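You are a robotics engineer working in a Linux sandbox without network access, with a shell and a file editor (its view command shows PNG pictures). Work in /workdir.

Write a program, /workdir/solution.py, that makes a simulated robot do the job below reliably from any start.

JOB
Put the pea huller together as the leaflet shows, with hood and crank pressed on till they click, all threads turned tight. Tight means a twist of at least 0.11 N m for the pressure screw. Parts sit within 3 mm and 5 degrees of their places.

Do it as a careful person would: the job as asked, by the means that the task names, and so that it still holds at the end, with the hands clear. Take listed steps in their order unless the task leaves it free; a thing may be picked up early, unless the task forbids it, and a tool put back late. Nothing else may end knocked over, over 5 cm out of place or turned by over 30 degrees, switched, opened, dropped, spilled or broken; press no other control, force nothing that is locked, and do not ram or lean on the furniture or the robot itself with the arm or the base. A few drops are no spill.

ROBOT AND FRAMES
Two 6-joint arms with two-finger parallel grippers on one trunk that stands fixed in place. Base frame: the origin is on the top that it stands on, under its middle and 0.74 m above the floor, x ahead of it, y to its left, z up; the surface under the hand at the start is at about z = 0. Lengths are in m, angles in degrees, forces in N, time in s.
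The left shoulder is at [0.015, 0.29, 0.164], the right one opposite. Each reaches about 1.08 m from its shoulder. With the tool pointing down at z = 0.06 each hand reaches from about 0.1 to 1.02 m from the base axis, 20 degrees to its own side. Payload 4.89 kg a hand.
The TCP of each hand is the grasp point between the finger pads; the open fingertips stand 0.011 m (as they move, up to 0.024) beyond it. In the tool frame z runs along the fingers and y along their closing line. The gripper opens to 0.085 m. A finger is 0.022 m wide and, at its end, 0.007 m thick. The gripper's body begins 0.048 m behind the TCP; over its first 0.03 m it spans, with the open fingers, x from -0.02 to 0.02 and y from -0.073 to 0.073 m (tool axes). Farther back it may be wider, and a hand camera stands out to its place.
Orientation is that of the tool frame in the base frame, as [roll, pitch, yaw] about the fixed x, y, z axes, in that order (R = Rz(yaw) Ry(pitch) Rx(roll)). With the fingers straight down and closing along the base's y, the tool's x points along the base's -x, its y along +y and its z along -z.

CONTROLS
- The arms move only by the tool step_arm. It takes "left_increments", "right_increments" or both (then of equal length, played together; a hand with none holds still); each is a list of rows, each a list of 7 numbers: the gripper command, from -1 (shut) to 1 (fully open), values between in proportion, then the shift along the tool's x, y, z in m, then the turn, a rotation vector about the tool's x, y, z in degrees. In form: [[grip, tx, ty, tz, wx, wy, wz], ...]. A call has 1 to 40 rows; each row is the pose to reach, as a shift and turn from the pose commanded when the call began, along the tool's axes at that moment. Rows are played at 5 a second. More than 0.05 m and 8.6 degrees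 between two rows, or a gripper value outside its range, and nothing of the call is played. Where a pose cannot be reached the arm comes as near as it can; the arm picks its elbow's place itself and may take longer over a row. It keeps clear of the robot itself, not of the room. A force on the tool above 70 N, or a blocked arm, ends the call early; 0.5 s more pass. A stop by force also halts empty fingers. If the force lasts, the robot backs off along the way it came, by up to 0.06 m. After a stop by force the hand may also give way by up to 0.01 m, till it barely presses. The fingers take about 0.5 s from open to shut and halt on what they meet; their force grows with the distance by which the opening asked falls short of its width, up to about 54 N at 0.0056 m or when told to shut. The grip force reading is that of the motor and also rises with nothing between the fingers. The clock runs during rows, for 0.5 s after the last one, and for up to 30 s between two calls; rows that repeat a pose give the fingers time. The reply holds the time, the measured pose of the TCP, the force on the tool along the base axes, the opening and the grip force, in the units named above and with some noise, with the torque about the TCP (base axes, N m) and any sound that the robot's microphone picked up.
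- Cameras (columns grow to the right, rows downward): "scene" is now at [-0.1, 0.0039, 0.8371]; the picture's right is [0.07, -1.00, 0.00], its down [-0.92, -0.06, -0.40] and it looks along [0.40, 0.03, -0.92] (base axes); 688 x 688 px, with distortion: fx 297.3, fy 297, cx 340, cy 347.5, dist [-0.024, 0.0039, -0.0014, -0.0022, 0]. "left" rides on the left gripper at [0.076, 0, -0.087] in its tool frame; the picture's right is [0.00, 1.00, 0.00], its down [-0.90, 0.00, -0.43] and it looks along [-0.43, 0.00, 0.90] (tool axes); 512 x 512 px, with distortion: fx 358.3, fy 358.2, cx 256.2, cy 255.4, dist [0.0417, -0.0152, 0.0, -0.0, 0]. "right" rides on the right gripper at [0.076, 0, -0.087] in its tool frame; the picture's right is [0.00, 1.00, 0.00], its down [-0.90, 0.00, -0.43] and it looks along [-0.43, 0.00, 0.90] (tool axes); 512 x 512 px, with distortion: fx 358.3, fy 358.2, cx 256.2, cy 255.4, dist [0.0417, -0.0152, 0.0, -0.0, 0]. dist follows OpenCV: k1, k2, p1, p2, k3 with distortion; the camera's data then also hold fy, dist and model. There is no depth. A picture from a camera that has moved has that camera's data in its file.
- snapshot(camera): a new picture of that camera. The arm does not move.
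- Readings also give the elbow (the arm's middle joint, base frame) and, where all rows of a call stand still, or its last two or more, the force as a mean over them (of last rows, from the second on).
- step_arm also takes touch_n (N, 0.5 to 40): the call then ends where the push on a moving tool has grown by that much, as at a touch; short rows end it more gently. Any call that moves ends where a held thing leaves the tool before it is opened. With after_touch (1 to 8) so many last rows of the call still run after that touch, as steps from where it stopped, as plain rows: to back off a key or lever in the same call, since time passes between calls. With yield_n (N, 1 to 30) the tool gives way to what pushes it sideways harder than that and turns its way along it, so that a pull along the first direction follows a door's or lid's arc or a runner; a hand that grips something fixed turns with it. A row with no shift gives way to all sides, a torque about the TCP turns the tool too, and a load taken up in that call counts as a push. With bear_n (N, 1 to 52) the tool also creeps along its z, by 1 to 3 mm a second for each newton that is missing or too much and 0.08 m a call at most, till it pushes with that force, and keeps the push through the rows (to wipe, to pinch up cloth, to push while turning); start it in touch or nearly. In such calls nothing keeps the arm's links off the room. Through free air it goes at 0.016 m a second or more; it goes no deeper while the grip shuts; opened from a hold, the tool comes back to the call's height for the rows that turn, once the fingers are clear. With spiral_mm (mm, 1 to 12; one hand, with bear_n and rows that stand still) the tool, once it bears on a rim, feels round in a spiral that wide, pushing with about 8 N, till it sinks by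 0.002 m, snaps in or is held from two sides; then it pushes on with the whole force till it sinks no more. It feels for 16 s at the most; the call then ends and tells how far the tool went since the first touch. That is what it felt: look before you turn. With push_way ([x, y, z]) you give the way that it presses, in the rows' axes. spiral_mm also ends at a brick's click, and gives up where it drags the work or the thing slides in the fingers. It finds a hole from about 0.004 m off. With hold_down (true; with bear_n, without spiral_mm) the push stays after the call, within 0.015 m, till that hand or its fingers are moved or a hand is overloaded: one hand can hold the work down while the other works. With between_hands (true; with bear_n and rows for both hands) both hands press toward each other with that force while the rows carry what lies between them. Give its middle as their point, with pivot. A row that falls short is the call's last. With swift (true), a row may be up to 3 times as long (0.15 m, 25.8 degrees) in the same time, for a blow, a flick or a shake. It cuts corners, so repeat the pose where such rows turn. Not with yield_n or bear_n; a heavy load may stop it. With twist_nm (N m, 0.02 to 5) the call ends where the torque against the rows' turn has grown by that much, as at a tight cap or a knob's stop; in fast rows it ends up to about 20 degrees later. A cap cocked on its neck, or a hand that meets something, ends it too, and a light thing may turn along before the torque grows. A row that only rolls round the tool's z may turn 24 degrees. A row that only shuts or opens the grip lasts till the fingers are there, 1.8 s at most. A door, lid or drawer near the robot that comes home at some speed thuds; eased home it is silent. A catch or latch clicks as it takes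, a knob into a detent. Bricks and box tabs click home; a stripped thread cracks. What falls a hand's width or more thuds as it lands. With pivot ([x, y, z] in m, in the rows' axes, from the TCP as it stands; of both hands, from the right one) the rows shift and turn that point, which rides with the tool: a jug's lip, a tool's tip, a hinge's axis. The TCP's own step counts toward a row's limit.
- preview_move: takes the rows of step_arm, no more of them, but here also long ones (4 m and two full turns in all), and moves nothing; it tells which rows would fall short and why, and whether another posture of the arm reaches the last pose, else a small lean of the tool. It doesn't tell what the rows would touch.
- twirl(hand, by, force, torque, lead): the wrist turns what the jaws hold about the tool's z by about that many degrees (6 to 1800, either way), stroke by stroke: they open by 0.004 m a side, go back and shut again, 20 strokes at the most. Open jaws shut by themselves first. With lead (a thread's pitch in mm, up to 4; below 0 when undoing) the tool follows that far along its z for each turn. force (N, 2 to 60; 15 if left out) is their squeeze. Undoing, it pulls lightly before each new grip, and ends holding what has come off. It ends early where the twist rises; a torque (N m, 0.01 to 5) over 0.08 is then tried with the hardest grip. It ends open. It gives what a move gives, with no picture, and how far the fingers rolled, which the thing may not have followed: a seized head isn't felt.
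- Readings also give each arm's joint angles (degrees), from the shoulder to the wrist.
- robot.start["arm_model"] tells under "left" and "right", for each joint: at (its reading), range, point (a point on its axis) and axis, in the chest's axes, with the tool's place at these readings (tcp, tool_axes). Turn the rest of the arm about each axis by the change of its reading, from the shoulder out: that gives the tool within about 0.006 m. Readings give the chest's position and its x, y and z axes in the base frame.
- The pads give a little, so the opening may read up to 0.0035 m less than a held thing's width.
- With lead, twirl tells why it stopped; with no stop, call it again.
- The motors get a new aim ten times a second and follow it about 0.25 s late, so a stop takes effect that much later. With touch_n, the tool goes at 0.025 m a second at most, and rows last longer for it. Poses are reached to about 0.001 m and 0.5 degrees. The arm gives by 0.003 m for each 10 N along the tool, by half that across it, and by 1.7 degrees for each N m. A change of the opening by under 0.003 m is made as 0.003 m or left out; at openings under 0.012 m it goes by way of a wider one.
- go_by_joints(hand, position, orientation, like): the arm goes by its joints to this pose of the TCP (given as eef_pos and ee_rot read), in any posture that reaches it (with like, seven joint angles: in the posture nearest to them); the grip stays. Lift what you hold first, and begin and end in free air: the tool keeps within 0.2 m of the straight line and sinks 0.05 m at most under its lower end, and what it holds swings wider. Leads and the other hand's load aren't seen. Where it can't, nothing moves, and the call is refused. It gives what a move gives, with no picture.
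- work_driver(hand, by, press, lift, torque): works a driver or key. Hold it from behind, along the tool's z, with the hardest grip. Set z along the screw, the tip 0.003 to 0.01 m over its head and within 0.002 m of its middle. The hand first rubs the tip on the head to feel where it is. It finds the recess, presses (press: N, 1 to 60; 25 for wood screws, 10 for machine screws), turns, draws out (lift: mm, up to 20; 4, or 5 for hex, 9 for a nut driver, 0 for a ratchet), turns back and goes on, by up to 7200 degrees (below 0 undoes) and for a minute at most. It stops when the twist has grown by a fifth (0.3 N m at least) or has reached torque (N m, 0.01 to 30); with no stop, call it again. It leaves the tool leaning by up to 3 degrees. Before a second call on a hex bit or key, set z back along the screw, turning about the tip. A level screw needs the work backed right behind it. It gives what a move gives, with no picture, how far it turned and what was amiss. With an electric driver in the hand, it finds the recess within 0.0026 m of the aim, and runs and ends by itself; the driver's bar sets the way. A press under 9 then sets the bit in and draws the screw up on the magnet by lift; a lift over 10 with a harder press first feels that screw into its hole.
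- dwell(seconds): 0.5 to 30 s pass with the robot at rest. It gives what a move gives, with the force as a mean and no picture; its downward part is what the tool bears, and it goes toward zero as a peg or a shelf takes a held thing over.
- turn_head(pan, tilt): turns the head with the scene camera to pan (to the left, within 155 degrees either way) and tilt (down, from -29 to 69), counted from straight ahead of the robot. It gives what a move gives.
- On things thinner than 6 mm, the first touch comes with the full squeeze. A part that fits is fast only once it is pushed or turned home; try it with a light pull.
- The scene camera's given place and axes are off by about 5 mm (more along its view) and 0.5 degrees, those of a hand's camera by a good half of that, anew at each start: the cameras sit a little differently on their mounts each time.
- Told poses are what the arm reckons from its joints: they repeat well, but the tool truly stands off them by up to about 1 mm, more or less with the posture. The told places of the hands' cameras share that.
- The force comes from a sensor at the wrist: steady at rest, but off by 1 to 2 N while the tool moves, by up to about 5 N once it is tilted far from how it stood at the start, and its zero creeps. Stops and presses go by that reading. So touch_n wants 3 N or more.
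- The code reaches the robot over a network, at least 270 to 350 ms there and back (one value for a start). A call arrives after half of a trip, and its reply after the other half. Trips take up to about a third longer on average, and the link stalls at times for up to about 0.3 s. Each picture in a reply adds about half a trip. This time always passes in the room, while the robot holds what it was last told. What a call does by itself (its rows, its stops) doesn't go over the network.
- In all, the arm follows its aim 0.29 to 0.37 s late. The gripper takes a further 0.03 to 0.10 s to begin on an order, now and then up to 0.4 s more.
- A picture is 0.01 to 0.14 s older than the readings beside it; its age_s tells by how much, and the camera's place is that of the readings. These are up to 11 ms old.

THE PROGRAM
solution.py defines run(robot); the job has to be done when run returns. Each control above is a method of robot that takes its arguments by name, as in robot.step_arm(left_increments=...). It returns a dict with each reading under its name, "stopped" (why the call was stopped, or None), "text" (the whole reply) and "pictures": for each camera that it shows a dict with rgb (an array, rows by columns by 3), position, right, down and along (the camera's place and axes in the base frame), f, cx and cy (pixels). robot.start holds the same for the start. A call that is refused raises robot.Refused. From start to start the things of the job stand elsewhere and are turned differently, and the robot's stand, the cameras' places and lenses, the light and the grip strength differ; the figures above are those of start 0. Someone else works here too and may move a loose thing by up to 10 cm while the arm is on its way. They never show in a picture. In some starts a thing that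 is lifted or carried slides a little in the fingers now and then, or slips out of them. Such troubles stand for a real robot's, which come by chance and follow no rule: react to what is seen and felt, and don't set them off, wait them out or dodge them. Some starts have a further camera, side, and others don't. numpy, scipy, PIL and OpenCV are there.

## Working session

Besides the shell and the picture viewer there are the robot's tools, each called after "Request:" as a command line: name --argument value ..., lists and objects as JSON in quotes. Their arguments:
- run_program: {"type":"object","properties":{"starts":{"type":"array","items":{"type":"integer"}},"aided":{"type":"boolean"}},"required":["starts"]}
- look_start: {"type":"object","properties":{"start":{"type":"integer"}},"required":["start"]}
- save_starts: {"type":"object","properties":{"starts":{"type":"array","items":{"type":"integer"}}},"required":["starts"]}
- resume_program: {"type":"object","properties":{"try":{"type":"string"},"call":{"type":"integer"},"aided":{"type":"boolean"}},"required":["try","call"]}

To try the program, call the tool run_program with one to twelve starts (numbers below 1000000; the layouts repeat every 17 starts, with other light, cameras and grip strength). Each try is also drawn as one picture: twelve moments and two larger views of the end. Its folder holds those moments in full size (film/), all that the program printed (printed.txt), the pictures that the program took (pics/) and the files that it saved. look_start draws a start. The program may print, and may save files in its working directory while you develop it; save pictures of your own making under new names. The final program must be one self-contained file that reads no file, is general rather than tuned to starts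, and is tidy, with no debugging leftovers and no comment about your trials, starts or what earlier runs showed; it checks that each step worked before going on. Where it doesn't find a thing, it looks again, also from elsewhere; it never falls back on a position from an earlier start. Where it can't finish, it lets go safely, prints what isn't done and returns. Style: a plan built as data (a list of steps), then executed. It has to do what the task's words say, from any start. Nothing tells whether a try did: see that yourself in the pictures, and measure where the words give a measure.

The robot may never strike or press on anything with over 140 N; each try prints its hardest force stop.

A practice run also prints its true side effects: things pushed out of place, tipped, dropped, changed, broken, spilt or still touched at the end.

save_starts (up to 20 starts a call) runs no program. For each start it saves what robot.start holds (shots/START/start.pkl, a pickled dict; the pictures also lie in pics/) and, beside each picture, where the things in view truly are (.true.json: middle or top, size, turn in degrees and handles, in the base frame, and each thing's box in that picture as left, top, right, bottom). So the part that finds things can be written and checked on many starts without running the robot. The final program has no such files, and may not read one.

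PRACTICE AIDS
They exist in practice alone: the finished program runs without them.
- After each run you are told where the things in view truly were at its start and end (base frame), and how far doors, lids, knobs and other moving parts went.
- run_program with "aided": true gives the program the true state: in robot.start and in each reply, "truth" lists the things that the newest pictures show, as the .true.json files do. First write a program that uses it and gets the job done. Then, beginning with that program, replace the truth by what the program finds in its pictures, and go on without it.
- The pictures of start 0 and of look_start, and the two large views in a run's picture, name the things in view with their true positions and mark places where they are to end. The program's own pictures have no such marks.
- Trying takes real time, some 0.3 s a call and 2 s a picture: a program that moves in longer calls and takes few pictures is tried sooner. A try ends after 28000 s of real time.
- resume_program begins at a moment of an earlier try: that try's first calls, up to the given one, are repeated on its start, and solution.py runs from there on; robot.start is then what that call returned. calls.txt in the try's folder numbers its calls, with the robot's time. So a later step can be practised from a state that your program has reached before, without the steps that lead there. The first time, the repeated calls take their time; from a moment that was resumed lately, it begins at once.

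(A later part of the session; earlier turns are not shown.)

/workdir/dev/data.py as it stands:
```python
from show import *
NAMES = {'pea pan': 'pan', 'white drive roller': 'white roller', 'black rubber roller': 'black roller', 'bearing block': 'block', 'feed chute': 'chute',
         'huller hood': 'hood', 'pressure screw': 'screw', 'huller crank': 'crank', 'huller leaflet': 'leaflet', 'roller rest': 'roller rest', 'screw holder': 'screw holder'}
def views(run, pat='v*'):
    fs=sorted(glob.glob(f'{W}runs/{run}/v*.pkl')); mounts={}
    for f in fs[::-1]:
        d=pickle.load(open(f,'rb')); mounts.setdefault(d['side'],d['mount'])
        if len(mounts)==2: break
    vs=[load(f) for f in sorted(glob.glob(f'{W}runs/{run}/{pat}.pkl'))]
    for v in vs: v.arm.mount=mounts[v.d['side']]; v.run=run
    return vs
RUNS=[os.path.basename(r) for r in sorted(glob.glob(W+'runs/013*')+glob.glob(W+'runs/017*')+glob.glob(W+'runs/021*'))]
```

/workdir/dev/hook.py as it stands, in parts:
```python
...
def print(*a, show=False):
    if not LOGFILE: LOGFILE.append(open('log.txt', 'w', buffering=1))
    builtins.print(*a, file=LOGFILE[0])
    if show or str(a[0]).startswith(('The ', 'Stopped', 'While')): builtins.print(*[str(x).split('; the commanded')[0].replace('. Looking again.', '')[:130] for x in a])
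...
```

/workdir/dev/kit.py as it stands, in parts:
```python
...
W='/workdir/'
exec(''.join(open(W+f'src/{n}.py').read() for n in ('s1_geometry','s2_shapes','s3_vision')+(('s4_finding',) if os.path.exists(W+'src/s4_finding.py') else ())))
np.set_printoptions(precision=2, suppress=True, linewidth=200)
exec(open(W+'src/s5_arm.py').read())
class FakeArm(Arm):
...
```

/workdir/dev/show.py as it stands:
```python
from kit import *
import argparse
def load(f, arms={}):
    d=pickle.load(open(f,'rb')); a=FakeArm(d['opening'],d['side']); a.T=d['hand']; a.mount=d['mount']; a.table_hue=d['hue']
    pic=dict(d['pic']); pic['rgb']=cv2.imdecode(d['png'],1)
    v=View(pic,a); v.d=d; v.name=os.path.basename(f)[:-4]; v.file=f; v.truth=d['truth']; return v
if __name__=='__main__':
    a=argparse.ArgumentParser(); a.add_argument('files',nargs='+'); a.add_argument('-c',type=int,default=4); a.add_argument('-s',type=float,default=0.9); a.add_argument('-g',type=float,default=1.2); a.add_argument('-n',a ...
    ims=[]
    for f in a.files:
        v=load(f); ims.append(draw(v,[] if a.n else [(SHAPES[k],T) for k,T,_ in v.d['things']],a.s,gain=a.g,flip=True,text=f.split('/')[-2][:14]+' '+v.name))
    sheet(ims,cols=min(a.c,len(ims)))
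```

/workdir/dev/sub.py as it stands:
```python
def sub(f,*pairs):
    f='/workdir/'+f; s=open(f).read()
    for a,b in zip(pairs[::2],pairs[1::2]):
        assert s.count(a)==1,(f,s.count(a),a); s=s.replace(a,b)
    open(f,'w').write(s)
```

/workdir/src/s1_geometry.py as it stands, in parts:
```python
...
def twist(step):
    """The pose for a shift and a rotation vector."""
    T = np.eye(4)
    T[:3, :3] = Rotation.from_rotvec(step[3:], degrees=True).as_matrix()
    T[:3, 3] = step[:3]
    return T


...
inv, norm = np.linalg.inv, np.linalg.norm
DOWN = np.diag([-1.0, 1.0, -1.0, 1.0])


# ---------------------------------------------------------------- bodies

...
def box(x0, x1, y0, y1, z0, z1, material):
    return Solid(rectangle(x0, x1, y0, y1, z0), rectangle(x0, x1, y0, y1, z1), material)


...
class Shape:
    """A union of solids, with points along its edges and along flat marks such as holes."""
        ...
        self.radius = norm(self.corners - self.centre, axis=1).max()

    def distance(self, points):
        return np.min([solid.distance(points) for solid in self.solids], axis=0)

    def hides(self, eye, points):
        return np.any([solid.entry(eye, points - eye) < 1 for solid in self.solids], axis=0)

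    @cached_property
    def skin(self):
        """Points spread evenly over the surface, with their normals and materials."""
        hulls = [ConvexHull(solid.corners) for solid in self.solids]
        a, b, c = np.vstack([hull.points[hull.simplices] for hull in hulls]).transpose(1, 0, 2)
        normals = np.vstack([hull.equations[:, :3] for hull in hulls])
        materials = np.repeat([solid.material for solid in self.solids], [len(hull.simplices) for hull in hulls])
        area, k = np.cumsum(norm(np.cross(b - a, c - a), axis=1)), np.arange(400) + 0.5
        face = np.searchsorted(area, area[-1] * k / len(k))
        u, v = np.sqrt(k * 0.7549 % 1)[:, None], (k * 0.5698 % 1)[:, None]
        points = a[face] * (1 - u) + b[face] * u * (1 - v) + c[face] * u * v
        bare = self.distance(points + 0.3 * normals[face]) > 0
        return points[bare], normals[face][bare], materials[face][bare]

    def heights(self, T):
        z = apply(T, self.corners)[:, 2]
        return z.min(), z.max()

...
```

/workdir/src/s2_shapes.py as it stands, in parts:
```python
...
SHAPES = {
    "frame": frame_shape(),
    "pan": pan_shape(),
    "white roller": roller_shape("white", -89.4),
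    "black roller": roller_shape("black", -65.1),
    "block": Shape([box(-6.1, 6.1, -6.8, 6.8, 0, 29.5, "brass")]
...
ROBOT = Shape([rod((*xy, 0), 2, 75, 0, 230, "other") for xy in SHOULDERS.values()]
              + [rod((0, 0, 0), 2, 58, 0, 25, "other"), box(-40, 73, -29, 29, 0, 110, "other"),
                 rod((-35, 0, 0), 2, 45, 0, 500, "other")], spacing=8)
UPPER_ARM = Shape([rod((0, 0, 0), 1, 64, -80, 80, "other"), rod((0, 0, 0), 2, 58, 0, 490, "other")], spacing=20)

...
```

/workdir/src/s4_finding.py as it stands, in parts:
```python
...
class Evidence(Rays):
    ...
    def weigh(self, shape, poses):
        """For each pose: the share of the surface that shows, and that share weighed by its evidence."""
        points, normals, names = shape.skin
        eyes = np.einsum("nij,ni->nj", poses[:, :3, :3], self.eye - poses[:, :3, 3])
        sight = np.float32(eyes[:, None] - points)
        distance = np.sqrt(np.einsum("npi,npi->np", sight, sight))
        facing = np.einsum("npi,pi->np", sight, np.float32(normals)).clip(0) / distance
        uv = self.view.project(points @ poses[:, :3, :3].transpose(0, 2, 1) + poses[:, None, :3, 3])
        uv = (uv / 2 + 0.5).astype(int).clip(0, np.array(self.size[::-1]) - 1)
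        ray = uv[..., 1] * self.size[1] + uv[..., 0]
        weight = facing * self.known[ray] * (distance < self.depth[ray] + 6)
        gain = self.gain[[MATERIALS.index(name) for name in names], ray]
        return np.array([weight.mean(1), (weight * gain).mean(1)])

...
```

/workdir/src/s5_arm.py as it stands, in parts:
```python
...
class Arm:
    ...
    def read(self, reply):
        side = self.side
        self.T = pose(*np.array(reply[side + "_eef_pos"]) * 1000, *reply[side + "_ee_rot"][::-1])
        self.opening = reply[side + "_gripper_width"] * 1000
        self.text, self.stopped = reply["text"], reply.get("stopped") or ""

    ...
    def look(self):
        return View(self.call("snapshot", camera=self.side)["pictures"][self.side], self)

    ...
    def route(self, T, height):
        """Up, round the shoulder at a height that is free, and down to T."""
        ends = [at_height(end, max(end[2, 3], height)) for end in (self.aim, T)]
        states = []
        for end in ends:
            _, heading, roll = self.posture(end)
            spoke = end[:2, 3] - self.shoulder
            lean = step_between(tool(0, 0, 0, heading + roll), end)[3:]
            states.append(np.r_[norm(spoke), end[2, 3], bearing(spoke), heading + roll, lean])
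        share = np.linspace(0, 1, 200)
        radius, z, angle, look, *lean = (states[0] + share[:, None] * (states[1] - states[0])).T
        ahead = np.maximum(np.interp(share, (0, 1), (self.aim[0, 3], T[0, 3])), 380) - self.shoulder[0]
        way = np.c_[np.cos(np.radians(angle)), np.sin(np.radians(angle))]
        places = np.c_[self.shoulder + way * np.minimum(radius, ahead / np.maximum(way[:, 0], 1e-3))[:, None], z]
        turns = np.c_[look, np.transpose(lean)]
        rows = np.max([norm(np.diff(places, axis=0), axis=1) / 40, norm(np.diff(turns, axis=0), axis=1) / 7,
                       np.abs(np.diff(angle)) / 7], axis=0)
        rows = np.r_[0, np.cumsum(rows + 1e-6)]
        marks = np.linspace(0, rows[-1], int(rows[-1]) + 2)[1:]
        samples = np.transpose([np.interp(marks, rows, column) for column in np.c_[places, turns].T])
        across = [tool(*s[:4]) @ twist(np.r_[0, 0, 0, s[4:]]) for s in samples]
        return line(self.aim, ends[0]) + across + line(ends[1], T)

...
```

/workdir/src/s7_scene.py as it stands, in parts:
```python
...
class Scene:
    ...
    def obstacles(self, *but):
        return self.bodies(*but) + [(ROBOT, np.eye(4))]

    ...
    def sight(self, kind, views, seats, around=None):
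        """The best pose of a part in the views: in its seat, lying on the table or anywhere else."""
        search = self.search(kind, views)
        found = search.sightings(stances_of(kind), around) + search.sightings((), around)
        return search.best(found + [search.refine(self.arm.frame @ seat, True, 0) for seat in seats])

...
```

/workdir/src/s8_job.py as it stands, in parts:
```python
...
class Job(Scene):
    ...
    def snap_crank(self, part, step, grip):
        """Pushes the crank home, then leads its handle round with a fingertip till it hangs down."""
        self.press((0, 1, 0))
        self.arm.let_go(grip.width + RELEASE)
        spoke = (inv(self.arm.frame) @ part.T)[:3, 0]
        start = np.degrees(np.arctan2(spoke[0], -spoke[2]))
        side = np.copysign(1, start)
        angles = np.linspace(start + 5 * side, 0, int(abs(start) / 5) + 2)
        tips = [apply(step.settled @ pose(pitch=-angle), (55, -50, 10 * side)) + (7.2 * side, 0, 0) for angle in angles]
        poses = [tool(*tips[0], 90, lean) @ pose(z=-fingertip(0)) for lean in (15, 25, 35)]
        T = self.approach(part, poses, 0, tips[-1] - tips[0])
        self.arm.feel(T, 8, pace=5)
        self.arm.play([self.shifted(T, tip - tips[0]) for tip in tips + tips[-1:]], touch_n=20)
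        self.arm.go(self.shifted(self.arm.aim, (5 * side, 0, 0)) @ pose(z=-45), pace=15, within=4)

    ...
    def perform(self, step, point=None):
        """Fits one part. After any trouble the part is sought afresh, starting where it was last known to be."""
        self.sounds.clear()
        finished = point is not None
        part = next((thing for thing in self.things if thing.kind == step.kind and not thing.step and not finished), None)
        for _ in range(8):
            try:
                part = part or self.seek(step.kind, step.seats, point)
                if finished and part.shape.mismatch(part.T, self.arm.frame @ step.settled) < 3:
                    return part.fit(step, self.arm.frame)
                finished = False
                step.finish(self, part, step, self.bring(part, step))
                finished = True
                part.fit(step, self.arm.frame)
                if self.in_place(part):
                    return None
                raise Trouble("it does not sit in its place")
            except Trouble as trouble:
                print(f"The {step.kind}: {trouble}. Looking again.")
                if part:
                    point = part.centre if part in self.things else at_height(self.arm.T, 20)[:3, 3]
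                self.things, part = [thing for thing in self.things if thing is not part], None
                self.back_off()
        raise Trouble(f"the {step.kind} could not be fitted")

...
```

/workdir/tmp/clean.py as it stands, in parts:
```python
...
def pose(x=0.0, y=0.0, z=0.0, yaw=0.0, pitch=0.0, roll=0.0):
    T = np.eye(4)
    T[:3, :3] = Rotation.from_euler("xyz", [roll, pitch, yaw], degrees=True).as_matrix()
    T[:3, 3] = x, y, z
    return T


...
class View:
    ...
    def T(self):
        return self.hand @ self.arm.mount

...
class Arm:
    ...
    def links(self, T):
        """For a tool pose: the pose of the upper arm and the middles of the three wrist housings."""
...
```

View /workdir/tmp/a.jpg

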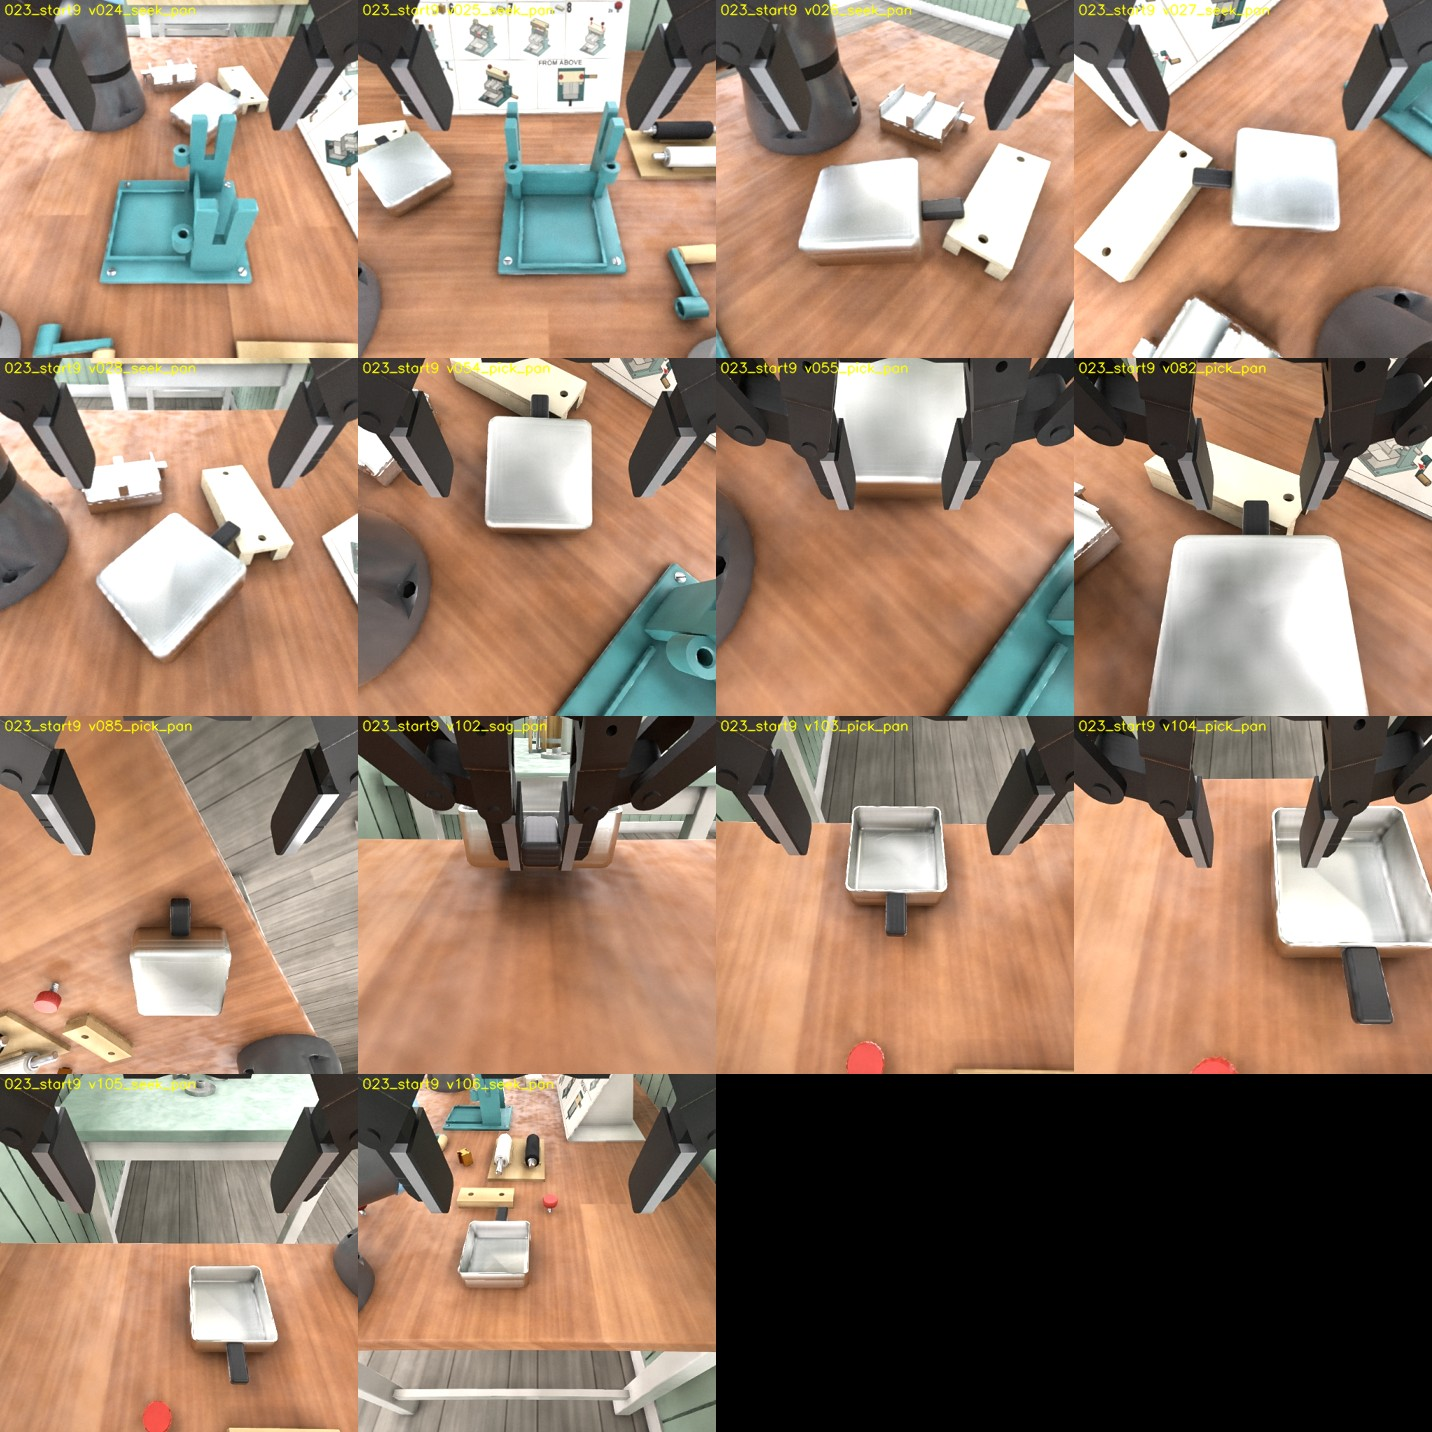

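```bash
cd /workdir/dev && python3 - <<'E'
from data import *
import json
for r in sorted(glob.glob(W+'runs/02[123]*')):
    f=sorted(glob.glob(r+'/v*pkl'))[-1]; d=pickle.load(open(f,'rb'))
    print(os.path.basename(r), d['table'].ravel().round(), [T[:3,3].round() for k,T,_ in d['things'] if k in('frame','leaflet')])
a=FakeArm(85,'right'); T=pose(494.6,-485.4,86.9,149.9,-60.9,-179.8); print(a.links(T)[1])
print(json.load(open(W+'shots/9/pics/000_scene.true.json'))[:2] if os.path.exists(W+'shots/9/pics/000_scene.true.json') else os.listdir(W+'shots/9/pics'))
E
ls ../runs/023_start9/film | head -20
```

```text
00_0s.png
01_36s.png
02_67s.png
03_114s.png
04_193s.png
05_257s.png
06_362s.png
07_464s.png
08_641s.png
09_883s.png
10_981s.png
11_1142s.pngTraceback (most recent call last):
  File "<stdin>", line 5, in <module>
KeyError: 'table'
```

```bash
cd /workdir && python3 - <<'E'
import cv2,numpy as np
ims=[cv2.imread(f'shots/{k}/pics/000_scene.png')[60:460] for k in (9,0,3,5,12,16)]
cv2.imwrite('tmp/a.jpg',np.vstack([np.hstack(ims[k:k+2]) for k in (0,2,4)]))
E
```

```text
(no output)
```

View /workdir/tmp/a.jpg

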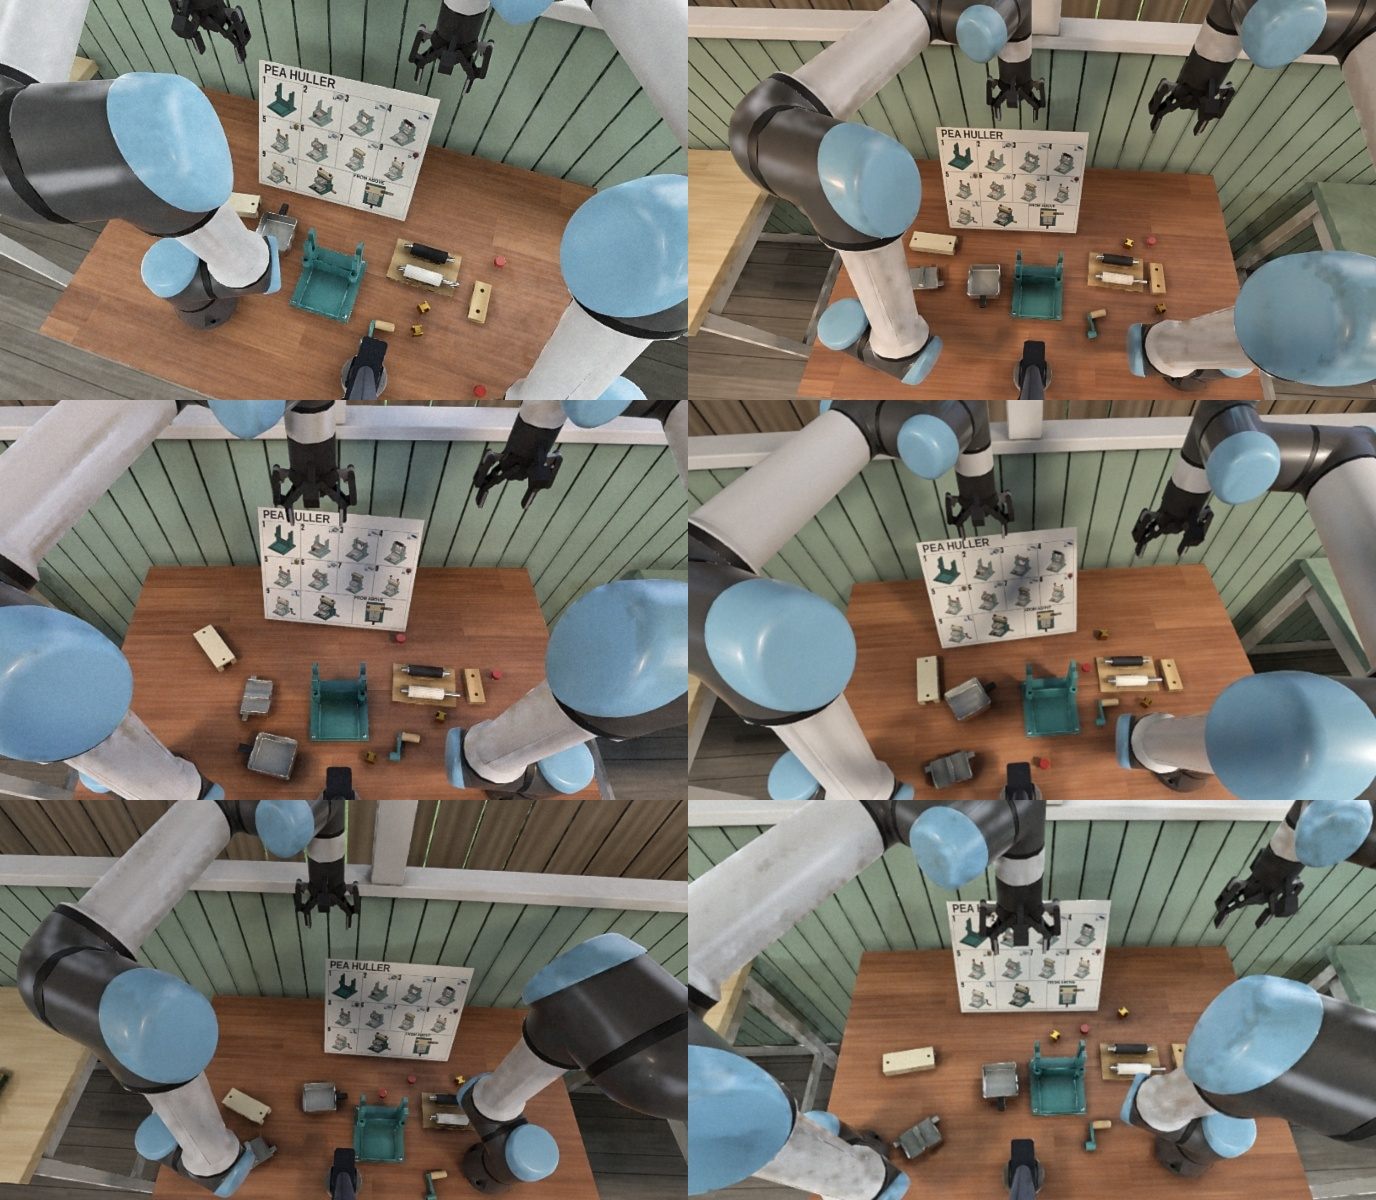

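```bash
cd /workdir/dev && python3 - <<'E'
from data import *
import json
for r in sorted(glob.glob(W+'runs/02[23]*')):
    f=sorted(glob.glob(r+'/v*pkl'))[-1]; d=pickle.load(open(f,'rb'))
    print(os.path.basename(r), d['table'].ravel().round(), [T[:3,3].round() for k,T,_ in d['things'] if k in('frame','leaflet')])
a=FakeArm(85,'right'); T=pose(494.6,-485.4,86.9,149.9,-60.9,-179.8); print(a.links(T)[1])
for t in json.load(open(W+'shots/9/pics/000_scene.true.json'))[:3]: print(t)
E
```

```text
022_start12 [-123. -728.  665.  528.] [array([ 190., -101.,    0.]), array([ 420., -123.,    0.])]
022_start13 [-101. -577.  734.  677.] [array([290.,  50.,   0.]), array([485.,  18.,   0.])]
022_start14 [ -96. -580.  738.  678.] [array([289.,  49.,  -0.]), array([447.,  43.,  -0.])]
022_start15 [ -95. -532.  734.  723.] [array([290., 100.,  -0.]), array([506.,  92.,   0.])]
022_start16 [ -92. -731.  738.  530.] [array([ 290., -100.,    0.]), array([502., -35.,   0.])]
022_start9 [-126. -485.  716.  776.] [array([239., 152.,   0.]), array([427., 225.,   0.])]
023_start0 [ -94. -629.  736.  626.] [array([290.,  -1.,  -0.]), array([467.,  90.,   0.])]
023_start12 [-126. -728.  665.  527.] [array([ 190., -100.,   -0.]), array([ 420., -123.,    0.])]
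023_start15 [ -96. -533.  733.  724.] [array([290., 100.,  -0.]), array([506.,  93.,   0.])]
023_start16 [ -93. -730.  737.  529.] [array([ 290., -100.,   -0.]), array([503., -36.,   0.])]
023_start2 [ -99. -677.  734.  581.] [array([289., -50.,  -0.]), array([511., -66.,   0.])]
023_start9 [-126. -485.  715.  776.] [array([240., 151.,   0.]), array([427., 225.,   0.])]
[[ 576.14 -680.88  291.95]
 [ 634.8  -568.24  291.95]
 [ 677.96 -590.71  204.59]]Traceback (most recent call last):
  File "<stdin>", line 7, in <module>
KeyError: slice(None, 3, None)
```

```bash
cd /workdir/dev && python3 - <<'E'
from data import *
import json
d=json.load(open(W+'shots/9/pics/000_scene.true.json')); print(d.keys())
for t in d['things'][:4]: print(t)
print({k:v for k,v in d.items() if k!='things'})
for f in sorted(glob.glob(W+'runs/021_start*/v*seek*.pkl'))[::6]:
    d=pickle.load(open(f,'rb'))
    for t in d['truth']:
        if t['tilt']>5: print(f[-45:],t)
E
```

```text
dict_keys(['time_s', 'things'])
{'name': 'pea pan', 'centre': [0.297, 0.325, 0.018], 'size': [0.092, 0.138, 0.036], 'yaw': 93.0, 'tilt': 0, 'foot_top_z': [0.0, 0.036], 'box': [255, 263, 298, 317]}
{'name': 'white drive roller', 'centre': [0.284, -0.078, 0.023], 'size': [0.03, 0.03, 0.156], 'yaw': 74.0, 'tilt': 90, 'foot_top_z': [0.008, 0.038], 'box': [397, 324, 459, 348]}
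{'name': 'black rubber roller', 'centre': [0.348, -0.066, 0.023], 'size': [0.03, 0.03, 0.132], 'yaw': 15.0, 'tilt': 90, 'foot_top_z': [0.008, 0.038], 'box': [403, 303, 455, 324]}
{'name': 'bearing block', 'centre': [0.143, -0.087, 0.015], 'size': [0.021, 0.022, 0.03], 'yaw': 25.0, 'tilt': 0, 'foot_top_z': [0.0, 0.03], 'box': [410, 385, 424, 397]}
{'time_s': 0.0}
```

```bash
cd /workdir && for r in 12 15; do grep -B3 -A45 "another way" runs/023_start$r/log.txt | grep "BEST\|The \|fit\|VIEW.*pick" | cut -c1-220; done; grep -h -B1 "NOT SITT" runs/023_start2/log.txt; for r in 2 12 15 16; do grep -A1 "^>> sits" runs/023_start$r/log.txt | grep fit | sed 's/\[[^]]*\] moved//' | awk '{printf "%s %s/%s; ", $2, $(NF-2), $NF}'; echo; tail -3 runs/023_start$r/log.txt; done
```

```text
  VIEW v046_pick_block
  fit block [ 331.2 -418.4    0.     0.     0.  -149.6] moved [ 1.1 -0.2 -0.   0.   0.  -1. ] mis 1.3 agree 0.63
  BEST block [ 322.2 -423.    10.4   90.     0.   119.3] a0.72 c0.69 s0.17 d0.00 | next [ 326.9 -403.7   10.4   90.     0.    31.4] a0.57 c0.70 s0.19 d0.00
The block: it may lie another way round. Looking again.
  fit block [189.9 -43.5 116.   -0.    0.    0.2] moved [ 0. -0.  0.  0. -0. -0.] mis 0.0 agree 0.00
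  BEST block [ 331.4 -418.6    0.     0.    -0.   -61.6] a0.85 c0.89 s0.39 d0.00 | next [ 331.6 -418.7    0.     0.    -0.  -149.5] a0.64 c0.80 s0.38 d0.00
  fit block [189.9 -43.5 116.   -0.    0.    0.2] moved [ 0. -0.  0.  0. -0. -0.] mis 0.0 agree 0.00
  BEST block [ 331.1 -418.4    0.    -0.     0.   119.8] a0.91 c0.87 s0.57 d0.00 | next [ 331.2 -418.2   29.5 -180.     0.   120.1] a0.59 c0.80 s0.51 d0.00
  VIEW v052_pick_block
  fit block [ 331.2 -418.4    0.     0.    -0.   -61.5] moved [ 0.1  0.1  0.   0.  -0.  -1.3] mis 0.3 agree 0.95
  VIEW v053_pick_block
  fit block [ 331.2 -418.3    0.     0.    -0.   -60.6] moved [-0.1  0.1 -0.   0.  -0.   0.9] mis 0.3 agree 0.96
  VIEW v052_pick_chute
  fit chute [ 357.4  432.9   -0.    -0.     0.  -164.4] moved [-0.3  0.8 -0.  -0.  -0.   0.1] mis 0.8 agree 0.73
  BEST chute [397.  443.9  -0.    0.    0.   15.5] a0.87 c0.75 s0.21 d0.00 | next [ 357.4  432.9   -0.    -0.     0.  -164.4] a0.73 c0.73 s0.22 d-0.10
The chute: it may lie another way round. Looking again.
  fit chute [252.9 103.7  65.5   0.7  -0.3  -2.3] moved [-2.7  4.  -2.   0.7 -0.3 -2.3] mis 6.4 agree 0.45
  BEST chute [397.  444.3  -0.   -0.   -0.   15.6] a0.86 c0.47 s0.28 d0.00 | next [399.  443.7  -0.   -0.   -0.   13.2] a0.63 c0.45 s0.27 d0.00
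  fit chute [259.3 117.6  69.    2.9   1.5  -5.1] moved [ 3.7 17.9  1.5  3.   1.4 -5.2] mis 22.6 agree 0.61
  BEST chute [397.  444.3  -0.    0.   -0.   15.5] a0.81 c0.52 s0.46 d0.00 | next [400.2 445.2  -0.    0.   -0.   15.7] a0.59 c0.47 s0.42 d0.00
  VIEW v058_pick_chute
  fit chute [397.2 444.3  -0.    0.   -0.   15.6] moved [ 0.2  0.  -0.   0.  -0.   0. ] mis 0.2 agree 0.91
  VIEW v059_pick_chute
  fit chute [397.2 443.9  -0.    0.   -0.   15.5] moved [-0.1 -0.4 -0.   0.   0.  -0. ] mis 0.4 agree 0.89
  fit pan [223.6 -48.5  11.9   1.3  -5.6   1.3] moved [ 2.3  1.4  3.9  1.4 -5.6  1.3] mis 9.5 agree 0.76
  NOT SITTING pan
pan 2.1/0.82; white 0.6/0.93; black 0.3/0.92; block 1.1/0.92; block 0.4/0.97; chute 0.9/0.84; hood 0.6/0.97; screw 0.3/0.83; screw 0.6/0.92; crank 2.5/0.81; pan 9.5/0.76; pan 1.1/0.84; chute 1.1/0.90; hood 0.7/0.93; screw 0.5/0.95; screw 0.7/0.92; crank 2.7/0.86; 
mount right [ 0.8  0.8 -0.7 -0.2 -0.3  0.1] [289.8 -50.   -0.    0.    0.   -0.1]
mount left [-3.4  4.   3.1  0.1  0.2 -0.1] [289.  -49.7  -0.   -0.    0.    0.1]
real 973 cpu 114
pan 0.4/0.78; white 0.8/0.96; black 0.8/0.94; block 1.2/0.88; block 0.5/0.89; chute 0.9/0.75; hood 0.7/0.95; screw 0.6/0.88; screw 0.7/0.88; crank 1.3/0.88; pan 0.5/0.87; chute 0.8/0.89; hood 0.5/0.92; screw 0.7/0.92; screw 0.7/0.91; crank 1.8/0.96; 
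mount right [-1.  -1.1  1.3  0.2 -0.  -0.1] [ 190.  -100.5   -0.    -0.     0.     0.2]
mount left [ 0.5  0.5 -4.2 -0.3  0.   0.3] [ 189.9 -100.4   -0.    -0.     0.     0.2]
real 1007 cpu 117
pan 0.8/0.85; white 1.7/0.93; black 0.6/0.94; block 0.9/0.96; block 0.5/0.95; chute 1.0/0.87; hood 0.4/0.97; screw 0.8/0.84; screw 0.7/0.87; crank 2.2/0.82; pan 0.7/0.87; chute 1.6/0.87; hood 0.7/0.93; screw 1.0/0.92; screw 0.7/0.97; crank 1.9/0.91; 
mount right [ 2.5  1.9 -7.2 -0.3  0.1 -0.2] [289.7 100.2  -0.   -0.    0.    0.1]
mount left [ 1.1 -1.2 -0.9 -0.4  0.4 -0. ] [289.6  99.7  -0.   -0.    0.   -0. ]
real 1041 cpu 131
pan 1.1/0.87; white 0.9/0.96; black 0.8/0.94; block 1.6/0.94; block 1.0/0.95; chute 1.0/0.86; hood 0.4/0.96; screw 0.6/0.88; screw 0.7/0.91; crank 2.9/0.79; pan 2.1/0.89; chute 0.8/0.92; hood 0.5/0.91; screw 0.4/0.88; screw 0.5/0.95; crank 2.7/0.92; 
mount right [ 2.8 -0.4 -2.2  0.2  0.   0.3] [290.1 -99.8  -0.   -0.    0.   -0.2]
mount left [ 0.9 -1.5 -0.5 -0.1 -0.   0.1] [289.9 -99.9  -0.   -0.    0.    0. ]
real 1035 cpu 121
```

```bash
cd /workdir && grep -A16 ">> snap_crank" runs/023_start2/log.txt | cut -c1-200;  grep -A22 ">> snap_crank" runs/023_start15/log.txt | cut -c1-200 | tail -12; grep -h "leant\|blocked" runs/023_start{2,12,15,16}/log.txt | head -3
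```

```text
(no output)
```

```bash
cd /workdir && grep -h "fit crank" runs/023_start{2,15,16}/log.txt | tail -n 12 | grep -v "agree 0.[0-5]" | cut -c1-170; grep -A32 ">> lower_crank" runs/023_start2/log.txt | grep -v "preview\|VIEW\|>>" | cut -c1-190
```

```text
  fit crank [ 73.9 -14.6  10.1   0.   -0.   19.7] moved [-0.8  0.3 -0.  -0.   0.   0.2] mis 0.8 agree 0.95
  fit crank [ 74.7 -15.   10.1  -0.   -0.   19.6] moved [ 0.6 -0.7 -0.  -0.  -0.  -0.2] mis 0.9 agree 0.83
  fit crank [ 74.8 -15.1  10.1   0.    0.   19.7] moved [ 0.   0.   0.1  0.   0.  -0. ] mis 0.1 agree 0.82
  fit crank [289.5   1.9  80.   -0.   -0.1   0.2] moved [ 0.   0.  -0.2 -0.   0.  -0. ] mis 0.2 agree 0.67
  fit crank [ 290.5   28.8   79.4 -179.6   87.4 -179.6] moved [ 0.6 -0.4  0.7  0.1  2.6 -0. ] mis 2.2 agree 0.82
  fit crank [ 290.4   28.9   79.6 -177.7   87.6 -177.6] moved [ 0.4 -0.2  0.6 -0.   2.4 -0.1] mis 1.9 agree 0.91
  fit crank [  73.4 -162.6   10.    -0.    -0.     1.3] moved [-0.2 -0.4 -0.  -0.  -0.  -0. ] mis 0.4 agree 0.95
  fit crank [  73.6 -162.5   10.    -0.    -0.     1.3] moved [ 0.2  0.1 -0.   0.  -0.   0. ] mis 0.2 agree 0.92
  fit crank [  73.8 -162.6    9.9    0.    -0.2    1.5] moved [-0. -0. -0.  0.  0.  0.] mis 0.0 agree 0.79
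  fit crank [ 290.1 -198.1   79.6    0.1   -0.3    0.1] moved [-0.  -0.  -0.1 -0.   0.   0. ] mis 0.1 agree 0.63
  fit crank [ 290.7 -171.7   79.9 -176.5   86.5 -176.3] moved [ 0.1 -0.8  0.8 -0.2  3.5 -0.2] mis 2.9 agree 0.79
  fit crank [ 290.2 -171.4   80.   179.6   87.2  179.4] moved [-0.  -0.5  0.4  0.2  2.8  0. ] mis 2.7 agree 0.92
  fit crank [ 289.9 -147.    80.5   -0.2    0.     0. ] moved [-0.  -0.   0.4 -0.   0.   0. ] mis 0.4 agree 0.78
  SAG crank -0.4
[359] 851s l n2  [ 344.7 -196.8   99. ] [180.   -0.2  90. ] F[-0.2 -0.8  0. ] w20.1/49
[360] 854s l n10 {'touch_n': 6} [ 344.2 -172.    98.6] [180.   -0.1  90.1] F[-0.2 -2.8 -0.8] w20.1/49 stopped in row 10 (left hand): TOUCH
[361] 856s l n2 {'touch_n': 6} [ 344.4 -172.    98.7] [179.9  -0.3  90.3] F[ 0.4 -2.8 -0.2] w20.1/49 stopped in row 2 (left hand): TOUCH
[362] 858s l n6 {'bear_n': 16} [ 344.7 -170.2   99.6] [179.7   0.4  91. ] F[  1.8 -14.4  -1.4] w20.1/49
[363] 860s l n6 {'bear_n': 24} [ 345.4 -169.1  100.1] [179.6   0.6  90.9] F[  3.2 -22.1  -2. ] w20.1/49 heard: snap
[364] 862s l n6 {'bear_n': 2} [ 344.  -170.9   99. ] [179.9  -0.2  89.8] F[ 2.1 -1.6 -0.6] w20.1/49
[365] 864s l n3  [ 343.8 -170.    98.9] [179.8  -0.5  90.1] F[ 0.2 -0.8 -0.5] w31.2/0
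[366] 866s l n4  [ 343.8 -170.   143.9] [179.8  -0.5  90.1] F[ 0.1 -0.4 -1.3] w31.2/0
[368] 871s l n20  [ 348.3 -180.4  229.8] [ 179.7    9.5 -152.1] F[ 0.8  0.  -0.1] w31.2/0
[369] 875s l n11  [ 350.4 -186.3  151.5] [-179.8   15.1  -89.7] F[-0.1 -0.6  0.3] w31.2/0
[370] 876s l n3  [ 350.3 -186.3  151.4] [-179.8   15.1  -89.7] F[-0.2 -0.7  0.5] w0.0/37
[371] 878s l n2  [ 350.5 -184.3  146.9] [-179.8   15.1  -89.7] F[ 0.4 -0.5  0.5] w0.0/37
[372] 880s l n6 {'touch_n': 8} [ 350.7 -176.9  117.6] [-179.8   15.1  -89.7] F[ 0.3 -0.2  0.1] w0.0/37
[373] 886s l n21 {'touch_n': 20} [ 305.8 -177.2   48.9] [179.7  15.2 -89.8] F[2.  0.5 1.2] w0.0/37
[374] 888s l n5  [ 311.3 -188.    91.9] [179.7  15.2 -89.8] F[-0.1 -0.4 -0.2] w0.0/37
[376] 891s l n7  [ 288.9 -185.1  170.6] [179.8  14.9 -90.4] F[0.8 0.3 0.5] w85.1/0
[379] 897s l n20  [ 319.4 -171.8  230. ] [-179.6   15.1  145.3] F[ 0.1 -0.4  0. ] w85.1/0
[380] 902s l n20  [ 352.4 -156.1  229.9] [180.   14.7   6.7] F[-0.3 -1.2 -0.2] w85.1/0
[381] 903s l n2  [ 354.4 -155.4  220.5] [-179.9   15.2    0.1] F[-0.1 -1.3 -0.3] w85.1/0
```

```bash
cd /workdir/dev && python3 - <<'E'
from sub import sub
sub('src/s8_job.py', "np.linspace(start + 5 * side, 0, int", "np.linspace(start + 5 * side, 2 * side, int", "for _ in range(8):\n            try:\n                part = part or", "for _ in range(12):\n            try:\n                part = part or")
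sub('src/s1_geometry.py', '''    def heights(self, T):''', '''    @cached_property
    def exposure(self):
        """For each of the DIRECTIONS: which points of the skin the shape itself leaves in sight."""
        points, normals, _ = self.skin
        return np.array([~self.hides(self.centre + 300 * way, points + 0.3 * normals) for way in DIRECTIONS])

    def heights(self, T):''',
'''DOWN = np.diag([-1.0, 1.0, -1.0, 1.0])
''', '''DOWN = np.diag([-1.0, 1.0, -1.0, 1.0])
DIRECTIONS = np.array([pose(yaw=137.5 * k, pitch=np.degrees(np.arcsin(k / 100)))[:3, 0] for k in range(-100, 101)])
QUARTER_TURNS = [twist(np.r_[0, 0, 0, turn]) for turn in Rotation.create_group("O").as_rotvec(degrees=True)]
''')
sub('src/s4_finding.py', '''        sight = np.float32(eyes[:, None] - points)
        distance = np.sqrt(np.einsum("npi,npi->np", sight, sight))
        facing = np.einsum("npi,pi->np", sight, np.float32(normals)).clip(0) / distance
''', '''        sight, up = np.float32(eyes[:, None] - points), np.float32(poses[:, 2, :3])
        distance = np.sqrt(np.einsum("npi,npi->np", sight, sight))
        facing = np.einsum("npi,pi->np", sight, np.float32(normals)).clip(0) / distance
        mirrors_table = 2 * facing * (up @ normals.T) < np.einsum("npi,ni->np", sight, up) / distance
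        facing *= shape.exposure[np.argmax((eyes - shape.centre) @ DIRECTIONS.T, 1)] & ~(mirrors_table & (names == "steel"))
''')
sub('src/s5_arm.py', '''        radius, z, angle, look, *lean = (states[0] + share[:, None] * (states[1] - states[0])).T
''', '''        radius, z, angle, look, *lean = (states[0] + share[:, None] * (states[1] - states[0])).T
        lean = np.array(lean) * (1 - min(abs(look[-1] - look[0]) / 120, 1) * np.sin(np.pi * share))
''', '"""Up, round the shoulder at a height that is free, and down to T."""', '"""Up, round the shoulder at a height that is free, and down to T; the tool swings round upright."""')
sub('src/s2_shapes.py', 'UPPER_ARM = ', 'WALL = Shape([box(0, 100, -1500, 1500, 0, 1000, "other")], spacing=100)\nUPPER_ARM = ')
sub('src/s7_scene.py', "[(ROBOT, np.eye(4))]", "[(ROBOT, np.eye(4)), (WALL, pose(self.table[1, 0]))]")
E
cat find.py | head -60; cat > seek.py <<'E'
# offline benchmark of seek situations: groups of consecutive seek views
from data import *
import time, itertools, warnings; warnings.simplefilter('ignore')
exec(open(W+'src/s6_parts.py').read())
KN={k.replace(' ',''):k for k in SHAPES}
def groups(run):
    """(kind, files) for each call of sight, from the log"""
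    out=[]; cur=[]
    for l in open(f'{W}runs/{run}/log.txt'):
        if l.startswith('  VIEW'):
            n=l.split()[1]; cur=cur+[n] if '_seek_' in n else []
        elif l.startswith('  BEST') and cur: out.append((KN[cur[0].split('_')[-1]],cur,l.strip())); cur=[]
    return out
def setup(run,names,kind):
    vs=[load(f'{W}runs/{run}/{n}.pkl') for n in names]; d=vs[-1].d
    return vs,[(SHAPES[k],T) for k,T,_ in d['things']],d['table']
def ps(T): return np.r_[T[:3,3],Rotation.from_matrix(T[:3,:3]).as_euler('xyz',degrees=True)].round(1)
E
python3 - <<'E'
import os; os.chdir('/workdir/dev')
import sys; sys.path.insert(0,'.')
from seek import *
for r in '023_start0','023_start9':
    for k,n,l in groups(r): print(r,k,n[0],len(n),l[:70])
E
```

```text
from acc import *
import time
def stance(kind,pitch=0,roll=0,z=0):
    T=pose(pitch=pitch,roll=roll); return pose(z=z-apply(T,SHAPES[kind].corners)[:,2].min())@T
HOME={k:[stance(k,z=8 if k.endswith('roller') else 0)] for k in SHAPES}
ORDER=['frame','leaflet','pan','hood','chute','black roller','white roller','roller rest','crank','screw holder','block','block','screw','screw']
def stock(run,pats=('survey',)):
    vs,frames=calibrated(run); ss=[v for v in vs if any(p in v.name for p in pats)]
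    spots=np.vstack([measure_table([v for v in ss if v.d['side']==side][0].arm,[v for v in ss if v.d['side']==side]) for side in ('left','right')])
    table=np.percentile(spots,(0.05,99.95),axis=0)+[[-5],[5]]; table[0,0]=-130
    truth={(NAMES[t['name']],tuple(t['centre'])):t for v in vs if 'survey' in v.name or 'measure' in v.name for t in v.truth}
    bodies=[]; out=[]
    for kind in ORDER:
        t0=time.time(); S=Search(SHAPES[kind],ss,list(bodies),table); f=S.best(S.sightings(HOME[kind])); bodies.append((SHAPES[kind],f.T)); c=apply(f.T,SHAPES[kind].centre)
        ts=[t for (k,_),t in truth.items() if k==kind]
        if kind=='frame': e,dy=apart(f.T,frames['left'])
        elif ts:
            t=min(ts,key=lambda t:norm(np.array(t['centre'])*1000-c)); e=norm((np.array(t['centre'])*1000-c)[:2])
            dy=wrap(bearing(f.T[:2,0])-t['yaw']-{'crank':0,'screw holder':0}.get(kind,90))
            if kind not in ('pan','chute','crank'): dy=wrap(2*dy)/2
            if kind=='screw' or kind.endswith('roller'): dy=0
        else: e=dy=-1
        out.append(f"{kind[:7]} {'!!' if e>4 or abs(dy)>5 else ''}{e:.0f}/{dy:.0f} a{f.agreement*100:.0f} c{f.colour*100:.0f}")
    print(run,' | '.join(out),f'{time.time()-t0:.1f}s',flush=True)
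    return ss,bodies,table
if __name__=='__main__':
    for run in sys.argv[1:]:
        ss,bodies,table=stock(run)
    sheet([draw(v,bodies,1,flip=True,gain=1.2) for v in ss])
023_start0 pan v025_seek_pan 2 BEST pan [337.9 136.2  35.5 180.   -0.    4.1] a0.67 c0.56 s0.31 d0.00
023_start0 pan v027_seek_pan 3 BEST pan [336.6 134.1  35.5 180.   -0.    4.3] a0.73 c0.64 s0.51 d0.00
023_start0 pan v032_seek_pan 2 BEST pan [336.2 136.2  37.6 176.8   0.6   4.4] aloft a0.81 c0.61 s0.32
023_start0 pan v034_seek_pan 3 BEST pan [336.7 134.1  35.5 180.   -0.    4.2] a0.70 c0.63 s0.51 d0.00
023_start0 pan v042_seek_pan 2 BEST pan [244.4 170.4  50.1 -30.6  90.    0. ] a0.65 c0.28 s0.14 d0.00
023_start0 pan v044_seek_pan 3 BEST pan [244.4 170.5  50.1 -29.9  90.    0. ] a0.61 c0.19 s0.14 d0.00
023_start0 pan v047_seek_pan 6 BEST pan [275.2 188.1  50.1 150.5  90.    0. ] a0.86 c0.35 s0.14 d0.00
023_start0 pan v053_seek_pan 3 BEST pan [246.  170.2  50.1 -30.2  90.    0. ] a0.58 c0.21 s0.15 d0.00
023_start0 pan v056_seek_pan 3 BEST pan [245.8 170.2  50.1 -30.1  90.    0. ] a0.61 c0.24 s0.17 d0.00
023_start0 pan v059_seek_pan 10 BEST pan [276.  187.5  50.1 150.4  90.    0. ] a0.90 c0.22 s0.14 d0.00
023_start0 pan v069_seek_pan 3 BEST pan [244.6 170.5  50.1 -29.9  90.    0. ] a0.60 c0.18 s0.13 d0.00
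023_start9 pan v024_seek_pan 2 BEST pan [271.7 385.4  35.5 180.    0.  -47.1] a0.51 c0.52 s0.24 d0.00
023_start9 pan v026_seek_pan 3 BEST pan [ 250.4  365.4   44.  -177.2   -9.3   42.8] aloft a0.69 c0.55
023_start9 pan v029_seek_pan 2 BEST pan [ 244.7  368.8   35.5 -180.    -0.  -131.2] a0.50 c0.40 s0.22
023_start9 pan v031_seek_pan 3 BEST pan [ 246.7  373.    35.5 -180.     0.  -129.1] a0.34 c0.55 s0.44
023_start9 pan v034_seek_pan 3 BEST pan [ 247.7  369.9   -0.    -0.     0.  -136.9] a0.34 c0.52 s0.43
023_start9 pan v037_seek_pan 6 BEST pan [ 247.   365.4   45.8 -178.3   13.3 -137.5] aloft a0.74 c0.52
023_start9 pan v043_seek_pan 3 BEST pan [ 251.2  367.2    0.    -0.    -0.  -137.1] a0.46 c0.49 s0.41
023_start9 pan v046_seek_pan 3 BEST pan [ 248.5  364.7   44.8  178.1   11.3 -137.7] aloft a0.64 c0.58
023_start9 pan v049_seek_pan 2 BEST pan [ 249.9  366.9    0.     0.    -0.  -137.2] a0.56 c0.45 s0.24
023_start9 pan v051_seek_pan 3 BEST pan [248.6 367.   44.6 177.6  -8.4  43.7] aloft a0.69 c0.54 s0.42
023_start9 pan v056_seek_pan 2 BEST pan [ 252.5  361.7   21.    21.7   -9.  -140. ] aloft a0.35 c0.72
023_start9 pan v058_seek_pan 3 BEST pan [ 250.1  367.2   45.2 -177.7    9.  -136.9] aloft a0.71 c0.60
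023_start9 pan v061_seek_pan 2 BEST pan [ 248.3  366.8   46.2 -176.9    9.5 -136.3] aloft a0.82 c0.56
023_start9 pan v063_seek_pan 3 BEST pan [ 249.4  367.1   -0.     0.     0.  -136.9] a0.43 c0.48 s0.39
023_start9 pan v066_seek_pan 3 BEST pan [248.2 367.7  46.6 174.1  -9.4  44. ] aloft a0.48 c0.54 s0.43
023_start9 pan v069_seek_pan 6 BEST pan [ 247.2  365.4   46.1 -178.2   13.2 -137.4] aloft a0.74 c0.52
023_start9 pan v075_seek_pan 3 BEST pan [ 251.9  367.5    0.    -0.    -0.  -137.3] a0.47 c0.53 s0.44
023_start9 pan v078_seek_pan 3 BEST pan [ 247.9  366.4   46.  -177.2   10.9 -137.2] aloft a0.67 c0.61
023_start9 pan v086_seek_pan 2 BEST pan [ 344.9 -390.2   35.5 -180.    -0.   149.8] a0.74 c0.54 s0.30
023_start9 pan v088_seek_pan 3 BEST pan [ 345.8 -389.9   34.9 -178.1   -0.6  149.7] aloft a0.77 c0.59
023_start9 pan v105_seek_pan 2 BEST pan [ 300.8 -357.    35.5  180.    -0.   -89.6] a0.73 c0.64 s0.34
023_start9 pan v107_seek_pan 3 BEST pan [ 302.3 -357.1   35.5 -180.     0.   -90.1] a0.63 c0.66 s0.53
```

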